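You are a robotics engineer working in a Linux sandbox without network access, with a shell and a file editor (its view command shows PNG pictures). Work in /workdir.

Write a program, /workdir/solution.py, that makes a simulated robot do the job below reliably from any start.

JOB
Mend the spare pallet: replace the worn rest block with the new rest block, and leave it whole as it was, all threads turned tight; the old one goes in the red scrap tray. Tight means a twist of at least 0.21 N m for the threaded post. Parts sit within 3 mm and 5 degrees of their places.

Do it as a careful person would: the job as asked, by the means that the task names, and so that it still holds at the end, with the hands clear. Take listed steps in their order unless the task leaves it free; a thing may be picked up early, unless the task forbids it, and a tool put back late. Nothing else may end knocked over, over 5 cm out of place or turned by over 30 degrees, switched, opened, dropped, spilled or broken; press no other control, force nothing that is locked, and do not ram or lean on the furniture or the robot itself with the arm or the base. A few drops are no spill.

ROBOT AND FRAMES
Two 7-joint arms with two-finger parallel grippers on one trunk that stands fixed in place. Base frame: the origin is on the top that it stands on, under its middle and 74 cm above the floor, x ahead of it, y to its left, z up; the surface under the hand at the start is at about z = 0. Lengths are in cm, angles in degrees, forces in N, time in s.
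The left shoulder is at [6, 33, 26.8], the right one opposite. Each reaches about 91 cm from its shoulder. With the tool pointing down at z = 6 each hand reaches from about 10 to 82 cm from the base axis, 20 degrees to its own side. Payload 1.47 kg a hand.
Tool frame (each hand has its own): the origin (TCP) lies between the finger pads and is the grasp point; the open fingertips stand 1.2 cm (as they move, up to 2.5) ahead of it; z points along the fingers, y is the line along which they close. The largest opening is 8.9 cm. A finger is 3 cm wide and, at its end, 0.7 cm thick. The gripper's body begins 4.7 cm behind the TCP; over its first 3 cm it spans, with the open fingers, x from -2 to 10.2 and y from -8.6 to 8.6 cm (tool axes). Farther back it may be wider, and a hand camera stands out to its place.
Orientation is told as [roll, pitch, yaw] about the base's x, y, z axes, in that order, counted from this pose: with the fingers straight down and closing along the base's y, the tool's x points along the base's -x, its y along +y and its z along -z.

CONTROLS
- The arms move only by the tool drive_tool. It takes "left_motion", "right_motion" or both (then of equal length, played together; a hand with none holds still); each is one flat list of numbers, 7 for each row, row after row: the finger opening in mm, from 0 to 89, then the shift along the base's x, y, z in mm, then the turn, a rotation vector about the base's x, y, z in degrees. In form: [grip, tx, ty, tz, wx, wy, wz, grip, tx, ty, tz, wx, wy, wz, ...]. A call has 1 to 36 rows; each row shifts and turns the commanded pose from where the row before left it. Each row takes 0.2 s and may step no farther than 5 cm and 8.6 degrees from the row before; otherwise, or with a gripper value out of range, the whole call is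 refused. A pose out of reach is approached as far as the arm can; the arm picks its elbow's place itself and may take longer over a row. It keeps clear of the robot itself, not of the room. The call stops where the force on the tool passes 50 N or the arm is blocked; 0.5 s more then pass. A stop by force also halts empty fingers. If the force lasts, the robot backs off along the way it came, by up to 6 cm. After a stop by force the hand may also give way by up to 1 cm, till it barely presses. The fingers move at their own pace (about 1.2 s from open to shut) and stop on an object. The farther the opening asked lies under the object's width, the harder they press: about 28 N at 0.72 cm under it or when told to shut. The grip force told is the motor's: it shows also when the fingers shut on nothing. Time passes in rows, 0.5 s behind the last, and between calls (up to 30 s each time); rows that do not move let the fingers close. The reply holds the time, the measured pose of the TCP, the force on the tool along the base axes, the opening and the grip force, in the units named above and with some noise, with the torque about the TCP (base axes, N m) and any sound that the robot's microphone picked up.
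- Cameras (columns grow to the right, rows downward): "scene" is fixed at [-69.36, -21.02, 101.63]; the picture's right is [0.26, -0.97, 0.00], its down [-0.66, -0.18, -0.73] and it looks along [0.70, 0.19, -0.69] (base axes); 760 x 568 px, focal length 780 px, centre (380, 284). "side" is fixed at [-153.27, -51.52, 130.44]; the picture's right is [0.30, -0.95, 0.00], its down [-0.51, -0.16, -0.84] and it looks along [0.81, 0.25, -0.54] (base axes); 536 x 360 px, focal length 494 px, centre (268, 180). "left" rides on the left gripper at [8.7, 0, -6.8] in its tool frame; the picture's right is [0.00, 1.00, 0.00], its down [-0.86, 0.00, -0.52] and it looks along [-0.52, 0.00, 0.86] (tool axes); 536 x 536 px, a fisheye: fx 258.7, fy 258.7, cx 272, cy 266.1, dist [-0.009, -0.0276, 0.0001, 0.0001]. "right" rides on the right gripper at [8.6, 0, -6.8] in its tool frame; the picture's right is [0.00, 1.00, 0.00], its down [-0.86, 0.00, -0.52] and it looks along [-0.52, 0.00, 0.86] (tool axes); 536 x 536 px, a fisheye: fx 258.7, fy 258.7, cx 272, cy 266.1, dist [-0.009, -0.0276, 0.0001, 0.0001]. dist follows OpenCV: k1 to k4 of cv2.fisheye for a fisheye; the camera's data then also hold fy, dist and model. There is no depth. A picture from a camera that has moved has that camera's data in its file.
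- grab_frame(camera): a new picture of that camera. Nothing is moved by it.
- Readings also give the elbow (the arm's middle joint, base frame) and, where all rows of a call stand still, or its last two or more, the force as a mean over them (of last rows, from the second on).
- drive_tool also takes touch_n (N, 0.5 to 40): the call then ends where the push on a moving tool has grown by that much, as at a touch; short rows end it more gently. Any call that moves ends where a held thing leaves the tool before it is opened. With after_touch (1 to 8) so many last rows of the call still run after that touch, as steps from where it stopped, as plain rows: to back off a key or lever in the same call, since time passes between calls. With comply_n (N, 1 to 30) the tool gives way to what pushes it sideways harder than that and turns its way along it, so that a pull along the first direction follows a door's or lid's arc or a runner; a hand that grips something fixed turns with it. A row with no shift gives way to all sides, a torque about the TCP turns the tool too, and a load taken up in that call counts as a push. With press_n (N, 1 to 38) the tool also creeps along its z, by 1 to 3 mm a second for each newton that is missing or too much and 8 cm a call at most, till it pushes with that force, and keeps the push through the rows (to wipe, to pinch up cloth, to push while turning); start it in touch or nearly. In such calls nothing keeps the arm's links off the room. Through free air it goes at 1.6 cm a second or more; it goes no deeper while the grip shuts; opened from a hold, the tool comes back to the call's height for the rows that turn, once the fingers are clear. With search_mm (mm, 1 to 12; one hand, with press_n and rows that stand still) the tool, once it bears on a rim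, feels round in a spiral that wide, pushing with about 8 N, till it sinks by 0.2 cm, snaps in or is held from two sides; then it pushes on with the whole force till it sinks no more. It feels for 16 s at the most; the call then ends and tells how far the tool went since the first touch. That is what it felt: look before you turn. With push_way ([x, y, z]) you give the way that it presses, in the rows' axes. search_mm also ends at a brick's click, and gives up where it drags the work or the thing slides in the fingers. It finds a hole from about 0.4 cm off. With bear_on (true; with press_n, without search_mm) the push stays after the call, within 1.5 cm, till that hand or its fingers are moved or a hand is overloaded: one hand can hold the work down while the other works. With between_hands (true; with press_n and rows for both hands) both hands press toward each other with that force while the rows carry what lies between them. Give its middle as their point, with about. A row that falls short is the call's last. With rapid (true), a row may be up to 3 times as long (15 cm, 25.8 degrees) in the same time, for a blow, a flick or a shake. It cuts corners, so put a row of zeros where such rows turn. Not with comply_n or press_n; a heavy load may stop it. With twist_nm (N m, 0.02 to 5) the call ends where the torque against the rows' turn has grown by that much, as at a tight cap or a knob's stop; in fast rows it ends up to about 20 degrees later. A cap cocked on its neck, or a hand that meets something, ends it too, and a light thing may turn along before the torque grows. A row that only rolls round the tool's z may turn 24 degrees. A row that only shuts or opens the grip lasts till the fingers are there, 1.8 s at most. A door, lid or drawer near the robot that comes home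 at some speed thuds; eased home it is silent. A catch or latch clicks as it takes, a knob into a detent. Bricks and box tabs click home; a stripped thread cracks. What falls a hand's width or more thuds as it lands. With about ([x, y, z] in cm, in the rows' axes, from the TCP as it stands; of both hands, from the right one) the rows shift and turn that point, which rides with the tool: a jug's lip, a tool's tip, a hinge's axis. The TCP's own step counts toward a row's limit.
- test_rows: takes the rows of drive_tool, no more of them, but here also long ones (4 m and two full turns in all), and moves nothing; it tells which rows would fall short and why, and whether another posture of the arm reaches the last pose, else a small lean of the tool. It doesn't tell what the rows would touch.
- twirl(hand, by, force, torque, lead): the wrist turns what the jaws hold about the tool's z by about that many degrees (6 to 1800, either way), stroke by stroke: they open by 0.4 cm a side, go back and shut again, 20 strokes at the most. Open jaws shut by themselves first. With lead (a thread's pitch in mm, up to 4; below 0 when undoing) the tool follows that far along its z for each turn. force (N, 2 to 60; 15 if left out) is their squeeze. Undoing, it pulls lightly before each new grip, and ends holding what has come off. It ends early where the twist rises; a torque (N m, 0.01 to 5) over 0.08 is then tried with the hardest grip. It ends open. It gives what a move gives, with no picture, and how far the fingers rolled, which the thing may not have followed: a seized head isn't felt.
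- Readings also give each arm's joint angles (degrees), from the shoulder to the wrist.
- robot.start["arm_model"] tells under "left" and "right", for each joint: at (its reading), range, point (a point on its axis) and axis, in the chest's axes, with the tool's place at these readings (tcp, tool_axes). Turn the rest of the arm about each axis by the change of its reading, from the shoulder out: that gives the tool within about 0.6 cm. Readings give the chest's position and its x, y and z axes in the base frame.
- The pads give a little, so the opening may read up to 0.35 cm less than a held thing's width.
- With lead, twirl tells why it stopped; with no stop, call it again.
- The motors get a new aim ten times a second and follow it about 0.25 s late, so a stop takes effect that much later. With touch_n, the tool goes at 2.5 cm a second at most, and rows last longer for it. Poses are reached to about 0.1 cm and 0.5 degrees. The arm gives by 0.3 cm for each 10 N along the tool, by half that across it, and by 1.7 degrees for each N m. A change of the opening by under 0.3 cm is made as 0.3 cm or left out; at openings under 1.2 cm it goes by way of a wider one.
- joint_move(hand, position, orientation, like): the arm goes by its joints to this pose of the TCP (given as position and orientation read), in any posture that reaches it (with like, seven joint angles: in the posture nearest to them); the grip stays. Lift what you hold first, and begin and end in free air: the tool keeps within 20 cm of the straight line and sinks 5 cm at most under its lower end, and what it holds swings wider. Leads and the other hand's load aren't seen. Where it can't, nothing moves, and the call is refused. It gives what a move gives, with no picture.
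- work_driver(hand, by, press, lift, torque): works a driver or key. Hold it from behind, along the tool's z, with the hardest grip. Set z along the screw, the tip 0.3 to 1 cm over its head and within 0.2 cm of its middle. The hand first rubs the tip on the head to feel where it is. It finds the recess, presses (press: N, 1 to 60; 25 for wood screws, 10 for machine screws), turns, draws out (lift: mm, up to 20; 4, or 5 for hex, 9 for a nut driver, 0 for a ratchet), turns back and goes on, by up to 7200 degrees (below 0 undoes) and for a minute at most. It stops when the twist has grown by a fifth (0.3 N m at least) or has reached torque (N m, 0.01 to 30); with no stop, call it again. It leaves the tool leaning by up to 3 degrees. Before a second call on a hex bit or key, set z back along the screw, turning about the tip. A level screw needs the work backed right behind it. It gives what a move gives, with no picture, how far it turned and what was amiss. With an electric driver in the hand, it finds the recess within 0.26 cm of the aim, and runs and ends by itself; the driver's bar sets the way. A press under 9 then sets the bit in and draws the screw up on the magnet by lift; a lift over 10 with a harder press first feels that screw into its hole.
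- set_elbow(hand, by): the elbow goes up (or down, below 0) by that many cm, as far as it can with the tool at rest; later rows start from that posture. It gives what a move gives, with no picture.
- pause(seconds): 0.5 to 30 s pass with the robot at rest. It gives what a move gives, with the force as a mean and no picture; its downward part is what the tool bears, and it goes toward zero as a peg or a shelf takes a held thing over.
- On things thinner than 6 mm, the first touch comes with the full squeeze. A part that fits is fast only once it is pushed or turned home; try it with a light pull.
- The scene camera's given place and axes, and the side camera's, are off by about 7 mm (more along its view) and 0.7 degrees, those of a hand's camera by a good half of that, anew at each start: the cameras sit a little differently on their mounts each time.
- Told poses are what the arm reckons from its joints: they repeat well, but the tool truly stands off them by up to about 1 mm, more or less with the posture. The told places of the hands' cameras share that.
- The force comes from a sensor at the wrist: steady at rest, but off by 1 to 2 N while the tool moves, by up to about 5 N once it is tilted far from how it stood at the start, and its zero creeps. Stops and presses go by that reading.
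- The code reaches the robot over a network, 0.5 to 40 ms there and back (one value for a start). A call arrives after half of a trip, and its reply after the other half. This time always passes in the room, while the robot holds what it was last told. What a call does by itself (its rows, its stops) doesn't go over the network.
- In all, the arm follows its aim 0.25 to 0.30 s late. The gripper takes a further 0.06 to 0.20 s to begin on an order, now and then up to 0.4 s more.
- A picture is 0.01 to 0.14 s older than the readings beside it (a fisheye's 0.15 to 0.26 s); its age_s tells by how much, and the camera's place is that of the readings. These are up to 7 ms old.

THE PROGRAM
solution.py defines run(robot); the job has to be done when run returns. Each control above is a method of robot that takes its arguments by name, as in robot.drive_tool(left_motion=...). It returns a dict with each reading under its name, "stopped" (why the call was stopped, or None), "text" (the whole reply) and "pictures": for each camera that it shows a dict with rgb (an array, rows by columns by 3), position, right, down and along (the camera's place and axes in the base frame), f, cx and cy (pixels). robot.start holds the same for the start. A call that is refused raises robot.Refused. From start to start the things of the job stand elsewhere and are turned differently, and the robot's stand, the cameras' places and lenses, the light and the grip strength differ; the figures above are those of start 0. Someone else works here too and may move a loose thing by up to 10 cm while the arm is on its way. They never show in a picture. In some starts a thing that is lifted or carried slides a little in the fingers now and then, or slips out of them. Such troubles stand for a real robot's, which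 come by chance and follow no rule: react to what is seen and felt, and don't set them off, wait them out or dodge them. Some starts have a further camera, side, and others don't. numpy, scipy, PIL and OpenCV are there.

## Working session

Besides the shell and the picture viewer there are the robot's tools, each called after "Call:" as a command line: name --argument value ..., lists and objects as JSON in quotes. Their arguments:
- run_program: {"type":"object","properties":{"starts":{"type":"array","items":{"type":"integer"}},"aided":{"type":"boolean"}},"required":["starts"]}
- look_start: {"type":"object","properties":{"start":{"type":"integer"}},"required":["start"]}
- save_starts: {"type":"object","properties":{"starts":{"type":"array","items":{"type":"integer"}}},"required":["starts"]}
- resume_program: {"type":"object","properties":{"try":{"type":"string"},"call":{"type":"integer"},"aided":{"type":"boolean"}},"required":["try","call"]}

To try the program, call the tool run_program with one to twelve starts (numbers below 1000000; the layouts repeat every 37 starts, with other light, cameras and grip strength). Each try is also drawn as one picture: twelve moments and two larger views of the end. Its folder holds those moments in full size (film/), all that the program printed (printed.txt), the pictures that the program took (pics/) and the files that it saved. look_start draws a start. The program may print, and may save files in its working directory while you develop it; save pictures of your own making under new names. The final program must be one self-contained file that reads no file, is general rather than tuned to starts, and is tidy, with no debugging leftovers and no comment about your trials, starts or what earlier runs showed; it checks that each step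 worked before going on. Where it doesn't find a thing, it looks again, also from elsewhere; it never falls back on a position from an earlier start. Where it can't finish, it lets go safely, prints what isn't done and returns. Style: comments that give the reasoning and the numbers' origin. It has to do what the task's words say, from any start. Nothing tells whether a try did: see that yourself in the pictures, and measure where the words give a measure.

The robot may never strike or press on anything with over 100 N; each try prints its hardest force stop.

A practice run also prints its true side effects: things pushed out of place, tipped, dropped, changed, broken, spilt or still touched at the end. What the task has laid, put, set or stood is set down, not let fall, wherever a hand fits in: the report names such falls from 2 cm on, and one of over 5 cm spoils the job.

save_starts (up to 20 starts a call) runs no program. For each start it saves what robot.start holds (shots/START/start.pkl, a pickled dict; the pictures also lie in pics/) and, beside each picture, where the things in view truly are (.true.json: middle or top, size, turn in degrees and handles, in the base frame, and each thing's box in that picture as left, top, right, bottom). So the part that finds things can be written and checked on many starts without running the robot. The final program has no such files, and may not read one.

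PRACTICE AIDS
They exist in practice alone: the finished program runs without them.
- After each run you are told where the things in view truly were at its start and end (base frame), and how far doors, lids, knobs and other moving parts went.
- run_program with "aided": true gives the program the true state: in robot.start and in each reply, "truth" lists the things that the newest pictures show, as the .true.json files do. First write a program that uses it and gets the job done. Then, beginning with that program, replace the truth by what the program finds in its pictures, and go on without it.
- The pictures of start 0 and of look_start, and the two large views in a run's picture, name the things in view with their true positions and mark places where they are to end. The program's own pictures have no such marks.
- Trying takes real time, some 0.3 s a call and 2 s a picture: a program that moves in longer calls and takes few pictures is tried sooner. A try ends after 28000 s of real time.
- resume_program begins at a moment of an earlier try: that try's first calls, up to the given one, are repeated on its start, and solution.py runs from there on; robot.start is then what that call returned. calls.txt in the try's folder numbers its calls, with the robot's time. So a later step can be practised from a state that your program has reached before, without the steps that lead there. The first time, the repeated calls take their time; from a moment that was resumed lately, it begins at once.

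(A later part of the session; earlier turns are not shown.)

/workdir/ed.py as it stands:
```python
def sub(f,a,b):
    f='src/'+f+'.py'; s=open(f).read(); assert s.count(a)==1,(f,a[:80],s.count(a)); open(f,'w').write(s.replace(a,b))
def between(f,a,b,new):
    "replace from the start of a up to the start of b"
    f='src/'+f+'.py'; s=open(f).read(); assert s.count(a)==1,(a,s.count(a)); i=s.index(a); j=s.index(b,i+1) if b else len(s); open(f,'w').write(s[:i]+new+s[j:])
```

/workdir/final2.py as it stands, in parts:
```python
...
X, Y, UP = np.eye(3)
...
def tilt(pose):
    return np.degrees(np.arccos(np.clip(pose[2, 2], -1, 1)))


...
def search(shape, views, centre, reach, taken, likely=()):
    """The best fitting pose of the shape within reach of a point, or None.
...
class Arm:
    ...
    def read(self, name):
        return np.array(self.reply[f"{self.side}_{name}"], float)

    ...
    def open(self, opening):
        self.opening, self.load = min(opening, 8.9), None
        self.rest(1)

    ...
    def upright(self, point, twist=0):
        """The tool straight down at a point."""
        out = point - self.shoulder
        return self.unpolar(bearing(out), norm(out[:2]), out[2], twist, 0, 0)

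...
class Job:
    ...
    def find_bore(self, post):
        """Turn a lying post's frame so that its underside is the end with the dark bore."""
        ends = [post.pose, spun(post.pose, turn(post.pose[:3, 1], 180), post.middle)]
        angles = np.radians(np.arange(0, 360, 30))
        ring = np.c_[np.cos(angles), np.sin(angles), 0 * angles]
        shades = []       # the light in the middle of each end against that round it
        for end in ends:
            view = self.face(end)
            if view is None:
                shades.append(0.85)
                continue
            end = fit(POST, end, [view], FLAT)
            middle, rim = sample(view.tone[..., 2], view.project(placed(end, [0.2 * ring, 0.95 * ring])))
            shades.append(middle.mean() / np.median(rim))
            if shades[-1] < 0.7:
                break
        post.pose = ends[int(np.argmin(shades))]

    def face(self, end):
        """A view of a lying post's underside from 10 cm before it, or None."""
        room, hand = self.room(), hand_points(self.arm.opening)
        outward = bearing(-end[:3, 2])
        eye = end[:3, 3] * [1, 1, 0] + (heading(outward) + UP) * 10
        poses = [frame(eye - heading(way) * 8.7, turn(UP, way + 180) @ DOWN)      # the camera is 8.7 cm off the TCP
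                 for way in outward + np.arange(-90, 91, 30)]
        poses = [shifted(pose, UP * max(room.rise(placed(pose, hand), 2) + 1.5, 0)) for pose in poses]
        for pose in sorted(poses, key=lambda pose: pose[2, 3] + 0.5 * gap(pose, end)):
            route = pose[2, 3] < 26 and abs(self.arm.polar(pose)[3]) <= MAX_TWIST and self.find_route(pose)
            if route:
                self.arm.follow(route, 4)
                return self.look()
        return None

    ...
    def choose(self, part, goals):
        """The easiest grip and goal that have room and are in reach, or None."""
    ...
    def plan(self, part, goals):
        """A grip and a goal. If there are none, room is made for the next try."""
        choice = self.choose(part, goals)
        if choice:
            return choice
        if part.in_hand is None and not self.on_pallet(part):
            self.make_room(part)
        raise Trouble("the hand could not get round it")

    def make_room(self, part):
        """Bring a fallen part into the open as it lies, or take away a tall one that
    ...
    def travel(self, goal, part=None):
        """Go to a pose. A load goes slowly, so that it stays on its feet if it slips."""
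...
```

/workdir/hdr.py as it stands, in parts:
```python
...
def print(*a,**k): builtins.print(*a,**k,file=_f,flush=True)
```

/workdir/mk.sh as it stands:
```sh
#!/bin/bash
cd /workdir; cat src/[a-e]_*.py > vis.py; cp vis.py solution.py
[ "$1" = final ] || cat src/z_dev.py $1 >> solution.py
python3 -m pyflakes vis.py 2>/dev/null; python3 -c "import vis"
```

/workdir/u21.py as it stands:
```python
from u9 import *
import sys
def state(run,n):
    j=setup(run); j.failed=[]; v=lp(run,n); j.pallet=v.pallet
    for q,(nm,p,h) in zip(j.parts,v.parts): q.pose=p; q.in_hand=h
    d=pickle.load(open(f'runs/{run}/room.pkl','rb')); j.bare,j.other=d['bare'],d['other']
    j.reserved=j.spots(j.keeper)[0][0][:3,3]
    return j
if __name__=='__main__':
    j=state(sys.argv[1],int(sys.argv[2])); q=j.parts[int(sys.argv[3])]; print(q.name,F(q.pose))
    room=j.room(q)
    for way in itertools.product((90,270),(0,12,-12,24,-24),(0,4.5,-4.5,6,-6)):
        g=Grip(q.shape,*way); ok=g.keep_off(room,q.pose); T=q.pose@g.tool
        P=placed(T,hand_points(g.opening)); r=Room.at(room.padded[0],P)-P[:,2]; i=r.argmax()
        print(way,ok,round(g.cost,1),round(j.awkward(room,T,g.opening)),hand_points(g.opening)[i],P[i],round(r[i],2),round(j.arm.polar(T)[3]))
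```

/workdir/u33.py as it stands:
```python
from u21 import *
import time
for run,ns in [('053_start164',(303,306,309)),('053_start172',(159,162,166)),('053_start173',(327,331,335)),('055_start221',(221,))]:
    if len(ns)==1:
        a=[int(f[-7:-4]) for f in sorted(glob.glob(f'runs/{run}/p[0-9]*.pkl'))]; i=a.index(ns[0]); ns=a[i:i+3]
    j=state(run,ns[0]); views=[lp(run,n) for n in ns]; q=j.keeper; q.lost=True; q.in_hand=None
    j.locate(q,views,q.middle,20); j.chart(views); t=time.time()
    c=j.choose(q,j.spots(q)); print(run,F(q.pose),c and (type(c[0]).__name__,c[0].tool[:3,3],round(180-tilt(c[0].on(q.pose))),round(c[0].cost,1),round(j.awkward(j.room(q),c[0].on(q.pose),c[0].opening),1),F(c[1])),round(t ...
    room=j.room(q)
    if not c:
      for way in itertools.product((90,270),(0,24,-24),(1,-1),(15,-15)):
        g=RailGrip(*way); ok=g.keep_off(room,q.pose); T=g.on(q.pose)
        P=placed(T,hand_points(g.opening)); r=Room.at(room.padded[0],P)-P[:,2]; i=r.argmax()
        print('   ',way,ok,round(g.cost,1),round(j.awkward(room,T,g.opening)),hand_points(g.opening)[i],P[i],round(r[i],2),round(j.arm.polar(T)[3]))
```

```bash
cd /workdir && grep -h -c RailGrip /dev/null; grep -H '^> take.*w0.9' runs/057*/log.txt | cut -c1-170; for s in 269 263; do echo == $s; grep -A26 -m1 '^> take.*w0.9' runs/057_start$s/log.txt | grep -v test_rows | sed -e 's/ q \[.*\] / /; s/, / /g' | cut -c1-170; done; echo; grep -B8 -m1 'TROUBLE the arm fell' runs/057_start260/log.txt | cut -c1-220;  grep -B6 -m1 'TROUBLE the arm fell' runs/057_start261/log.txt | cut -c1-220; grep -h '^< choose <new' runs/057_start2{60,61,63,65,68}/log.txt | cut -c1-150
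```

```text
0
runs/057_start262/log.txt:> take <keeper plate [26.95 39.03  0.41]y-136.3t9.0> <grip w0.9 [ 0.   -2.23  2.95] lean0 c6.6>
runs/057_start263/log.txt:> take <keeper plate [29.65 34.54  0.  ]y-140.5t0.0> <grip w0.9 [ 0.   -2.23  2.7 ] lean0 c6.1>
runs/057_start263/log.txt:> take <keeper plate [29.56 35.33  0.  ]y-138.3t0.0> <grip w0.9 [ 0.   -2.23  2.7 ] lean0 c6.1>
runs/057_start269/log.txt:> take <keeper plate [31.64 -3.47  0.7 ]y-44.8t12.9> <grip w0.9 [0.04 2.23 2.84] lean12 c9.4>
== 269
> take <keeper plate [31.64 -3.47  0.7 ]y-44.8t12.9> <grip w0.9 [0.04 2.23 2.84] lean12 c9.4>
  #260 t417.9 n1 [31.25 -4.33 23.94] [0.0 -0.1 118.6] F [-0.36 0.05 -0.28] T -0.01 w 2.36 0.2 
  #262 t424.3 n29 [34.36 -3.5 11.82] [2.3 12.0 -44.7] F [-0.3 0.24 -0.08] T 0.0 w 2.36 0.1 
drift [ 0.05 -0.02 -0.01] [ 0.13 -0.09 -0.42]
  #263 picture
< confirm <keeper plate [31.65 -3.49  0.7 ]y-44.7t12.9> = 0.02  
  #264 t425.2 n1 [34.15 -3.18 9.83] [2.3 12.0 -44.7] F [-0.1 0.2 0.0] T 0.0 w 2.36 0.0 
  #265 t428.9 n16 touch_n=5 [33.27 -1.93 3.03] [2.3 12.0 -44.7] F [-0.14 0.14 -0.28] T 0.0 w 2.36 0.1 
  #266 picture
< confirm <keeper plate [31.68 -3.48  0.7 ]y-44.6t12.9> = 0.03  
  #267 t430.8 n3 [33.28 -1.87 3.09] [2.2 12.0 -44.7] F [-0.24 1.38 0.85] T -0.07 w 1.12 27.9 
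  #268 t432.1 n4 touch_n=12 [33.28 -1.97 4.43] [2.3 12.0 -44.6] F [0.5 1.1 -1.8] T -0.05 w 0.96 27.9 
< take <keeper plate [31.68 -3.48  0.7 ]y-44.6t12.9 hand [-0.61 -2.31  2.83]y179.4t168.0> = None  
> set_down <keeper plate [31.68 -3.48  0.7 ]y-44.6t12.9 hand [-0.61 -2.31  2.83]y179.4t168.0> [24.   11.57 -0.  ]y-30.0t0.0
  #270 t436.1 n17 [25.2 13.54 4.36] [0.1 12.1 -30.8] F [-0.2 0.37 -2.15] T -0.01 w 0.96 27.1 
drift [ 0.04 -0.03 -0.04] [ 0.08  0.06 -0.25]
  #271 picture
< sight_load <keeper plate [31.68 -3.48  0.7 ]y-44.6t12.9 hand [-0.57 -2.21  2.84]y179.7t168.0> = view  
  #272 t437.1 n1 [25.21 13.53 4.37] [0.1 12.1 -30.8] F [-0.3 0.3 -2.2] T 0.0 w 0.96 27.6 
  #273 t439.0 n11 touch_n=3 [25.16 13.49 3.09] [0.0 12.1 -30.8] F [-0.2 0.3 -2.0] T 0.0 w 0.96 28.1 STOP row 7 (right hand): the force on the tool changed by as much as w
> release <keeper plate [31.68 -3.48  0.7 ]y-44.6t12.9 hand [-0.57 -2.21  2.84]y179.7t168.0> -0.00
  #274 t439.9 n1 [25.17 13.5 3.1] [0.0 12.1 -30.8] F [-0.31 0.17 -0.58] T -0.01 w 2.39 0.0 
  #275 t442.1 n8 [26.88 12.55 11.93] [0.0 12.1 -30.8] F [-0.34 -0.06 -0.09] T -0.01 w 2.39 0.0 
  #276 picture
< confirm <keeper plate [24.03 11.7  -0.  ]y-30.6t0.0> = 0.09  
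== 263
> take <keeper plate [29.65 34.54  0.  ]y-140.5t0.0> <grip w0.9 [ 0.   -2.23  2.7 ] lean0 c6.1>
  #423 t535.8 n1 [29.57 32.24 24.03] [-0.1 0.0 67.9] F [0.35 -0.2 -0.13] T 0.0 w 2.31 0.0 
  #425 t540.8 n22 [28.21 36.29 11.78] [-0.1 -0.1 -140.6] F [0.43 -0.37 -0.1] T -0.01 w 2.31 0.0 
drift [-0.03  0.04  0.08] [ 0.01  0.14 -0.12]
  #426 picture
< confirm <keeper plate [29.52 34.49  0.  ]y-140.6t0.0> = 0.14  
  #427 t541.7 n1 [28.13 36.29 9.77] [-0.2 -0.1 -140.7] F [0.4 -0.4 0.0] T 0.0 w 2.31 0.1 
  #428 t545.4 n16 touch_n=5 [28.13 36.22 2.78] [-0.1 -0.1 -140.6] F [0.45 -0.06 -0.09] T -0.01 w 2.31 0.1 
  #429 picture
< confirm <keeper plate [29.49 34.46  0.  ]y-140.6t0.0> = 0.04  
  #430 t547.5 n3 [28.14 36.24 2.82] [0.0 0.1 -140.5] F [-0.08 0.24 0.67] T 0.05 w 1.12 28.0 
  #431 t548.6 n3 touch_n=12 [28.1 36.25 4.21] [-0.3 -0.2 -140.6] F [-1.0 0.6 -1.9] T 0.04 w 0.96 28.4 
< take <keeper plate [29.49 34.46  0.  ]y-140.6t0.0 hand [-0.1   2.23  2.82]y-179.9t179.9> = None  
> set_down <keeper plate [29.49 34.46  0.  ]y-140.6t0.0 hand [-0.1   2.23  2.82]y-179.9t179.9> [28.16 43.52  0.  ]y-120.0t0.0
  #433 t550.1 n11 [27.35 39.62 5.75] [0.2 -0.1 -131.7] F [0.6 0.1 0.1] T 0.0 w 0.0 20.8 STOP row 6 (left hand): the held thing left the tool; the commanded pose is now th
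TROUBLE it slipped out of the fingers
!! set_down it slipped out of the fingers
> let_go
  #434 t551.3 n1 [27.37 39.61 5.76] [0.2 0.0 -131.7] F [0.36 -0.37 0.0] T 0.0 w 1.39 0.0 
  #435 t554.5 n13 touch_n=15 [27.35 39.6 11.73] [0.2 0.0 -131.7] F [0.4 0.0 -0.1] T -0.01 w 1.39 0.1 
< let_go = None  
> recover <keeper plate [28.95 38.05  2.94]y-131.8t0.3 LOST>
  #438 t557.9 n14 [29.0 38.02 24.06] [0.1 0.0 -57.4] F [-0.09 -0.29 0.35] T -0.02 w 1.39 0.1 

> set_down <post [31.06 33.74  7.01]y-135.3t0.0 hand [ 0.05 -0.18 11.7 ]y-92.8t179.9> [53.81 34.52  0.  ]y180.0t0.0
  #71 test_rows every row is in reach
  #72 t116.5 n22 [54.04, 34.51, 14.84] [-0.1, 0.1, -65.9] F [0.7, -0.04, -0.25] T 0.01 w 3.35 0.1 q [-50, 12, 50, 121, -12, 52, 121] e [15, 38, 55] 
drift [0.07 0.   0.2 ] [0.05 0.2  0.12]
DROP take post 0.84 [53.83 34.49  3.14]y-153.1t0.2
  #73 t117.8 n2 [54.05, 34.5, 14.85] [-0.1, 0.1, -65.9] F [0.75, -0.05, -0.01] T 0.02 w 2.91 24.7 q [-50, 12, 50, 121, -12, 52, 121] e [15, 38, 55] 
  #74 test_rows every row is in reach
  #75 t119.6 n6 [54.55, 34.5, 14.79] [0.8, 0.1, -92.5] F [-0.23, -0.49, 23.59] T 0.08 w 2.91 25.3 q [-52, 13, 52, 121, -13, 51, 95] e [15, 38, 55] 
TROUBLE the arm fell short
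  #224 test_rows every row is in reach
  #225 t334.2 n6 [52.44, 33.19, 7.85] [0.9, 54.5, 164.8] F [0.02, -0.25, 0.86] T 0.07 w 6.76 0.1 q [99, -70, -103, 158, 24, -52, -86] e [15, 60, 36] 
  #226 ELBOW t336.2 [52.46, 33.24, 7.86] [1.5, 54.9, 165.5] q [143, -28, -159, 157, -27, -54, -12] e [21.79, 42.4, 50.19] None t: 336.2 left_position: [52.46, 33.24, 7.86] left_orientation: [1.5, 54.9, 165.5] left_force:
drift [-0.02 -0.01  0.01] [-0.25  0.16 -0.33]
  #227 t338.4 n8 [52.37, 33.28, 36.02] [1.1, 54.9, 165.2] F [-0.1, -0.4, 0.3] T 0.05 w 6.76 0.0 q [120, 18, -149, 128, -109, -46, 94] e [6, 28, 56] 
  #228 t340.4 n7 [52.28, 33.36, 35.95] [2.4, 12.7, 164.7] F [-0.4, 0.0, 0.2] T 0.01 w 6.76 0.0 q [172, -20, -175, 68, -176, -81, 162] e [21, 34, 53] 
TROUBLE the arm fell short
< choose <new block [10.16 16.88  0.  ]y100.8t0.0> = (<grip w3.4 [0.   0.   4.86] lean12 c0.0> [26.81 29.52  2.4 ]y-135.3t0.0)  
< choose <new block [25.41 22.34  2.4 ]y-173.7t0.0> = (<grip w3.4 [-0.21  0.    5.86] lean12 c2.1> [26.81 29.52  2.4 ]y-135.3t0.0)  
< choose <new block [ 2.   12.04  0.  ]y99.2t0.0> = (<grip w3.4 [0.  0.  5.1] lean0 c0.0> [27.24 22.6   2.4 ]y-135.3t0.0)  
< choose <new block [10.99 12.57  0.  ]y128.5t0.0> = (<grip w3.4 [0.  0.  5.1] lean0 c0.0> [27.24 22.6   2.4 ]y-135.3t0.0)  
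< choose <new block [ 9.73 21.3   0.  ]y46.4t0.0> = None  
< choose <new block [ 9.73 21.3   0.  ]y46.4t0.0> = (<grip w5.4 [0.   0.   4.38] lean36 c3.0> [ 20.16 -11.48   0.  ]y75.0t0.0)  cpu1.1
< choose <new block [ 23.23 -11.11   2.91]y32.8t100.8> = None  
< choose <new block [ 23.23 -11.11   2.91]y32.8t100.8> = (<grip w6.6 [0.26 1.02 3.3 ] lean90 c5.5> [ 21.54 -14.3    2.8 ]y150.1t100.0)  
< choose <new block [ 21.34 -14.28   3.03]y148.8t100.0> = (<grip w5.4 [-0.    0.48  4.68] lean45 c4.4> [ 19.16 -11.48   0.  ]y-45.0t0.0)  
< choose <new block [ 19.15 -11.32   0.  ]y-50.4t0.0> = (<grip w3.4 [0.  0.  5.1] lean0 c0.0> [27.16 22.52  2.4 ]y44.7t0.0)  
< choose <new block [11.61 20.73  0.  ]y129.9t0.0> = (<grip w3.4 [0.   0.   4.86] lean12 c0.0> [26.99 22.54  2.4 ]y-135.0t0.0)  
< choose <new block [14.23 23.63  0.  ]y153.0t0.0> = (<grip w3.4 [0.   0.   4.86] lean12 c0.0> [26.99 22.54  2.4 ]y-135.0t0.0)  
< choose <new block [ 0.34 16.03  0.  ]y177.1t0.0> = (<grip w3.4 [0.  0.  5.1] lean0 c0.0> [26.78 29.5   2.4 ]y45.0t0.0)  
```

```bash
cd /workdir && grep -A42 '^> attempt put the new' runs/057_start263/log.txt | cut -c1-200 | head -75; for d in runs/0[3-5]*; do s=${d##*start}; if [ $((s%37)) = 4 ] && [ -f $d/log.txt ]; then echo $d; grep '^< choose <new' $d/log.txt | head -2| cut -c1-150; fi; done
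```

```text
> attempt put the new block on  <new block [ 9.73 21.3   0.  ]y46.4t0.0>
  #243 test_rows left hand would fall short: row 4, 5, 6, 17 (row 4: the arm would meet the other arm; short by 1.6 cm and 3.0 degrees; another posture of the arm reaches the last pose)
  #244 test_rows left hand would fall short: row 4, 5, 6, 17 (row 4: the arm would meet the other arm; short by 1.5 cm and 3.0 degrees; another posture of the arm reaches the last pose)
  #245 test_rows left hand would fall short: row 4, 5, 6, 17 (row 4: the arm would meet the other arm; short by 1.6 cm and 3.0 degrees; another posture of the arm reaches the last pose)
  #246 test_rows left hand would fall short: row 3, 4, 5, 6, 7, 8, 9, 17 (row 3: the arm would meet the other arm; short by 1.6 cm and 3.0 degrees; another posture of the arm reaches the last pose)
  #247 test_rows left hand would fall short: row 3, 4, 5, 6, 7, 8, 9, 10, 11, 17 (row 3: the arm would meet the other arm; short by 1.3 cm and 2.0 degrees; another posture of the arm reaches the last 
  #248 test_rows left hand would fall short: row 3, 4, 5, 6, 7, 8, 9, 10, 11, 17 (row 3: the arm would meet the other arm; short by 3.7 cm and 17.0 degrees; another posture of the arm reaches the last
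  #249 test_rows left hand would fall short: row 17 (row 17: the arm would meet the robot's body; short by 0.6 cm and 0.0 degrees; another posture of the arm reaches the last pose)
  #250 test_rows every row is in reach
  #251 test_rows left hand would fall short: row 18, 19, 20 (row 18: the arm would meet the robot's body; short by 16.2 cm and 0.0 degrees; another posture of the arm reaches the last pose)
  #252 test_rows left hand would fall short: row 18, 19, 20, 21 (row 18: the arm would meet the robot's body; short by 16.2 cm and 0.0 degrees; another posture of the arm reaches the last pose)
  #253 test_rows left hand would fall short: row 18, 19, 20, 21, 34 (row 18: the arm would meet the robot's body; short by 16.2 cm and 0.0 degrees; another posture of the arm reaches the last pose)
  #254 test_rows left hand would fall short: row 3, 4, 5, 6, 7, 8, 9, 10, 17 (row 3: the arm would meet the other arm; short by 3.1 cm and 15.0 degrees; another posture of the arm reaches the last pos
  #255 test_rows left hand would fall short: row 3, 4, 5, 6, 7, 17 (row 3: the arm would meet the other arm; short by 0.7 cm and 1.0 degrees; another posture of the arm reaches the last pose)
  #256 test_rows left hand would fall short: row 2, 3, 4, 5, 6, 7, 8, 9, 10, 11, 12, 17 (row 2: the arm would meet the other arm; short by 0.4 cm and 3.0 degrees; another posture of the arm reaches th
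  #257 test_rows left hand would fall short: row 18, 19, 20 (row 18: the arm would meet the robot's body; short by 16.2 cm and 0.0 degrees; another posture of the arm reaches the last pose)
  #258 test_rows left hand would fall short: row 18, 19, 20 (row 18: the arm would meet the robot's body; short by 16.2 cm and 0.0 degrees; another posture of the arm reaches the last pose)
  #259 test_rows left hand would fall short: row 18, 19 (row 18: the arm would meet the robot's body; short by 16.2 cm and 0.0 degrees; another posture of the arm reaches the last pose)
  #260 test_rows left hand would fall short: row 4, 5, 17 (row 4: the arm would meet the other arm; short by 1.6 cm and 2.0 degrees; another posture of the arm reaches the last pose)
  #261 test_rows left hand would fall short: row 4, 5, 17 (row 4: the arm would meet the other arm; short by 2.1 cm and 3.0 degrees; another posture of the arm reaches the last pose)
  #262 test_rows left hand would fall short: row 4, 5, 17 (row 4: the arm would meet the other arm; short by 1.2 cm and 1.0 degrees; another posture of the arm reaches the last pose)
  #263 test_rows left hand would fall short: row 3, 4, 5, 6, 7, 17 (row 3: the arm would meet the other arm; short by 0.4 cm and 1.0 degrees; another posture of the arm reaches the last pose)
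  #264 test_rows left hand would fall short: row 2, 3, 4, 5, 6, 7, 8, 9, 10, 16, 17 (row 2: the arm would meet the other arm; short by 0.5 cm and 1.0 degrees; another posture of the arm reaches the la
  #265 test_rows left hand would fall short: row 2, 3, 4, 5, 6, 7, 8, 9, 10, 11, 16, 17 (row 2: the arm would meet the other arm; short by 1.4 cm and 7.0 degrees; another posture of the arm reaches th
< choose <new block [ 9.73 21.3   0.  ]y46.4t0.0> = None  
  #266 test_rows left hand would fall short: row 4, 5, 6, 17 (row 4: the arm would meet the other arm; short by 1.6 cm and 3.0 degrees; another posture of the arm reaches the last pose)
  #267 test_rows left hand would fall short: row 4, 5, 6, 17 (row 4: the arm would meet the other arm; short by 1.5 cm and 3.0 degrees; another posture of the arm reaches the last pose)
  #268 test_rows left hand would fall short: row 4, 5, 6, 17 (row 4: the arm would meet the other arm; short by 1.6 cm and 3.0 degrees; another posture of the arm reaches the last pose)
  #269 test_rows left hand would fall short: row 3, 4, 5, 6, 7, 8, 9, 17 (row 3: the arm would meet the other arm; short by 1.6 cm and 3.0 degrees; another posture of the arm reaches the last pose)
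  #270 test_rows left hand would fall short: row 3, 4, 5, 6, 7, 8, 9, 10, 11, 17 (row 3: the arm would meet the other arm; short by 1.3 cm and 2.0 degrees; another posture of the arm reaches the last 
  #271 test_rows left hand would fall short: row 3, 4, 5, 6, 7, 8, 9, 10, 11, 17 (row 3: the arm would meet the other arm; short by 3.7 cm and 17.0 degrees; another posture of the arm reaches the last
  #272 test_rows left hand would fall short: row 3, 4, 5, 6, 7, 8, 9, 10, 17 (row 3: the arm would meet the other arm; short by 3.1 cm and 15.0 degrees; another posture of the arm reaches the last pos
  #273 test_rows left hand would fall short: row 3, 4, 5, 6, 7, 17 (row 3: the arm would meet the other arm; short by 0.7 cm and 1.0 degrees; another posture of the arm reaches the last pose)
  #274 test_rows left hand would fall short: row 2, 3, 4, 5, 6, 7, 8, 9, 10, 11, 12, 17 (row 2: the arm would meet the other arm; short by 0.4 cm and 3.0 degrees; another posture of the arm reaches th
  #275 test_rows left hand would fall short: row 17 (row 17: the arm would meet the robot's body; short by 0.6 cm and 0.0 degrees; another posture of the arm reaches the last pose)
  #276 test_rows every row is in reach
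  #277 test_rows left hand would fall short: row 18, 19, 20, 21, 22 (row 18: the arm would meet the robot's body; short by 16.2 cm and 0.0 degrees; another posture of the arm reaches the last pose)
  #278 test_rows left hand would fall short: row 18, 19, 20, 21, 22, 23 (row 18: the arm would meet the robot's body; short by 16.2 cm and 0.0 degrees; another posture of the arm reaches the last pose
  #279 test_rows left hand would fall short: row 18, 19, 20, 21, 22, 23 (row 18: the arm would meet the robot's body; short by 16.2 cm and 0.0 degrees; another posture of the arm reaches the last pose
  #280 test_rows left hand would fall short: row 18, 19, 20, 21 (row 18: the arm would meet the robot's body; short by 16.2 cm and 0.0 degrees; another posture of the arm reaches the last pose)
  #281 test_rows left hand would fall short: row 18, 19, 20, 21 (row 18: the arm would meet the robot's body; short by 16.2 cm and 0.0 degrees; another posture of the arm reaches the last pose)
  #282 test_rows left hand would fall short: row 18, 19, 20, 21 (row 18: the arm would meet the robot's body; short by 16.2 cm and 0.0 degrees; another posture of the arm reaches the last pose)
  #283 test_rows left hand would fall short: row 4, 5, 17 (row 4: the arm would meet the other arm; short by 1.6 cm and 2.0 degrees; another posture of the arm reaches the last pose)
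runs/033_start115
< choose <new block [ 9.41 21.04  0.  ]y46.7t0.0> = (<grip w3.4 [0.   0.   4.62] lean24 c0.0> [26.82 22.4   2.4 ]y-134.9t0.0)  
runs/046_start152
< choose <new block [ 9.48 21.05  0.  ]y46.5t0.0> = (<grip w5.4 [0.   0.   4.86] lean12 c3.0> [26.89 22.28  2.4 ]y44.8t0.0)  
runs/057_start263
< choose <new block [ 9.73 21.3   0.  ]y46.4t0.0> = None  
< choose <new block [ 9.73 21.3   0.  ]y46.4t0.0> = (<grip w5.4 [0.   0.   4.38] lean36 c3.0> [ 20.16 -11.48   0.  ]y75.0t0.0)  cpu1.1
```

```bash
cd /workdir && cat > e1.py <<'E'
from ed import *
sub('e_job','''        """A view of a lying post's underside from 10 cm before it, or None."""
''','''        """A view of a lying post's underside from 10 cm before it, or None."""
        if tilt(end) < 65:        # propped up so steeply, it faces the table
            return None
''')
sub('e_job','''            if view is None:
                shades.append(0.85)
''','''            if view is None:
                shades.append(0.85)       # between a bore (0.3 to 0.8) and a plain end (about 1)
''')
sub('e_job','''        choice = self.choose(part, goals)
        if choice:
            return choice
''','''        choice = self.choose(part, goals)
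        if not choice and part.in_hand is None:       # it may be only the way from here that is barred
            with suppress(Trouble):
                self.travel(self.arm.upright(self.arm.shoulder + X * 28 + UP * 32))
            choice = self.choose(part, goals)
        if choice:
            return choice
''')
E
python3 e1.py && ./mk.sh final && awk 'length>120' solution.py; python3 - <<'E'
import ast,re,collections
s=open('/workdir/solution.py').read(); t=ast.parse(s)
words=collections.Counter(re.findall(r'[A-Za-z_]\w*',s))
names=set()
for n in ast.walk(t):
    if isinstance(n,(ast.FunctionDef,ast.ClassDef)): names.add(n.name)
    elif isinstance(n,ast.Name) and isinstance(n.ctx,ast.Store): names.add(n.id)
    elif isinstance(n,ast.Attribute) and isinstance(n.ctx,ast.Store): names.add(n.attr)
print('unused:',[n for n in names if words[n]<2])
print([w for w in ('truth','open(','pickle','LOG') if re.search(r'(?<![.\w])'+re.escape(w),s)])
E
diff final2.py solution.py; python3 u33.py | grep -v '^ '; cp solution.py final3.py
```

```text
unused: []
['open(']
411,412c411,413
<     # A tilt has to fit clearly better than a level pose to be believed.
<     found = [(match(shape, pose, views) - 0.01 * min(tilt(pose), 5), pose) for pose in found
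---
>     # A tilt has to fit clearly better than a level pose to be believed; the flat keeper shows it least.
>     doubt = 0.003 if shape is KEEPER else 0.01
>     found = [(match(shape, pose, views) - doubt * min(tilt(pose), 5), pose) for pose in found
919c920,921
<         return tilt(self.pose) > 40
---
>         """Whether it is on its side. The keeper plate at most leans on something."""
>         return self.shape is not KEEPER and tilt(self.pose) > 40
934a937,938
>     righting = np.eye(4)      # how the part moves as the fingers close on it
> 
948c952,957
<         self.cost = abs(along) + (3 if shape is BLOCK and self.width > 4 else 0)
---
>         # A block is held best across its narrow way; a post can be turned only from straight over it.
>         self.cost = abs(along) + 3 * (shape is BLOCK and self.width > 4) + 10 * (shape is POST and 0 < abs(lean) < 40)
> 
>     def on(self, pose):
>         """The tool's pose for taking hold of a part that has the given one."""
>         return pose @ self.righting @ self.tool
953c962
<         tool = pose @ self.tool
---
>         tool = self.on(pose)
970a980,992
> class RailGrip(Grip):
>     """The keeper plate held by one of the rails beside its window, with a finger in
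>     the window. That needs room on one of its long sides only. Over a plate that is
>     propped up the hand may stay upright: the closing pads roll the plate level."""
> 
>     def __init__(self, closing, lean, side, roll):
>         super().__init__(KEEPER, closing, lean)
>         self.width, self.opening, self.slack, self.cost = 0.95, 2.35, 0.3, 6 + abs(roll) / 5
>         rail = Y * side * (KEEPER.size[1] - self.width) / 2
>         self.tool = shifted(self.tool, rail + UP * 0.5)       # the tips of nearly shut fingers stand out farther
>         self.righting = spun(np.eye(4), turn(X, roll), rail + KEEPER.middle)
> 
> 
982a1005
>         self.failed = []              # poses of the hand in which it did not get hold of a part
1152c1175
<                 shades.append(0.85)
---
>                 shades.append(0.85)       # between a bore (0.3 to 0.8) and a plain end (about 1)
1162a1186,1187
>         if tilt(end) < 65:        # propped up so steeply, it faces the table
>             return None
1287c1312
<             part.grip.tool = inverse(part.in_hand)
---
>             part.grip.tool, part.grip.righting = inverse(part.in_hand), np.eye(4)
1296a1322,1323
>         if part.shape is KEEPER:
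>             grips += [RailGrip(*way) for way in itertools.product(closings, leans[:5], (1, -1), (0, 15, -15))]
1308c1335
<         # toward the table; the more so as the fingers point outward.
---
>         # toward the table: by 30 cm over the next 2 cm, and sooner as the fingers point outward.
1313c1340,1341
<                 + 0.1 * lean + 2 * (lean / 45) ** 2 + 0.8 * folded + 100 * (folded > 12) + 0.8 * max(30 - other, 0))
---
>                 + 0.1 * lean + 2 * (lean / 45) ** 2 + 0.8 * max(30 - other, 0)
>                 + 0.8 * folded + min(folded, 3) ** 2 + 100 * (folded > 12))
1343c1371
<             start = part.pose @ grip.tool
---
>             start = grip.on(part.pose)
1346a1375,1376
>             # What went wrong once is likely to do so again, unless the grip is another.
>             cost += sum(max(10 - norm(turn_between(start, pose)) / 3 - gap(start, pose), 0) for pose in self.failed)
1376a1407,1410
>         if not choice and part.in_hand is None:       # it may be only the way from here that is barred
>             with suppress(Trouble):
>                 self.travel(self.arm.upright(self.arm.shoulder + X * 28 + UP * 32))
>             choice = self.choose(part, goals)
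1384,1389c1418,1422
<         """Bring a fallen part into the open as it lies, or take away a tall one that
<         stands within the camera's sweep. Failing both, drag it."""
<         movable = [part] if part.lying and part.shape is not KEEPER else []
<         movable += [other for other in self.posts + [self.new] if other is not part and tilt(part.pose) > 1
<                     and tilt(other.pose) < 1 and not self.on_pallet(other) and norm(other.middle - part.middle) < 14]
<         for thing in movable:
---
>         """Bring a part into the open as it lies, or take away a tall one that stands
>         within the camera's sweep of a fallen one. Failing both, drag it."""
>         tall = [other for other in self.posts + [self.new] if other is not part and tilt(part.pose) > 1
>                 and tilt(other.pose) < 1 and not self.on_pallet(other) and norm(other.middle - part.middle) < 14]
>         for thing in [part] + tall:
1419c1452
<             pose = part.pose @ grip.tool
---
>             pose = grip.on(part.pose)
1441,1442c1474,1475
<         if part.shape is BLOCK and part.lying:
<             return            # the fingers and their shadow now hide its outline
---
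>         if part.lying:
>             return            # the camera now sees it end on, and the fingers hide its outline
1452a1486
>             self.failed.append(grip.on(part.pose))
1455c1489,1490
<         part.grip, part.in_hand = grip, inverse(self.arm.pose) @ part.pose
---
>             self.failed.pop()
>         part.grip, part.in_hand = grip, inverse(self.arm.pose) @ part.pose @ grip.righting
1559c1594,1595
<         if self.arm.pose[2, 3] < top[2] + 0.9:        # else the fingers are on something higher
---
>         # Much higher, the fingers are on something else. The keeper's tilt shows poorly.
>         if self.arm.pose[2, 3] < top[2] + (2.0 if part.shape is KEEPER else 0.9):
053_start164 [ 32.06 -30.84   4.69]y-65.1t57.6 None 0.1
053_start172 [ 31.79 -24.83   3.22]y-45.0t18.3 ('RailGrip', array([0.  , 2.23, 2.65]), 3, 9.0, np.float64(2.4), '[ 40.06 -10.55   0.  ]y-45.0t0.0') 0.2
053_start173 [23.56 35.05  0.66]y-135.9t14.7 ('RailGrip', array([-0.05, -2.23,  2.89]), 12, np.float64(9.5), np.float64(9.6), '[24.89 48.37 -0.  ]y-120.0t0.0') 0.2
055_start221 [27.77 33.3   0.  ]y-136.5t0.0 ('RailGrip', array([ 0.  , -2.23,  2.7 ]), 0, np.float64(6.1), np.float64(1.4), '[27.97 42.39  0.  ]y-135.0t0.0') 0.2
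```

```bash
cd /workdir && cmp solution.py final3.py && echo same && wc -l solution.py && python3 -c "import ast;ast.parse(open('solution.py').read());print('ok')"
```

```text
same
1845 solution.py
ok
```

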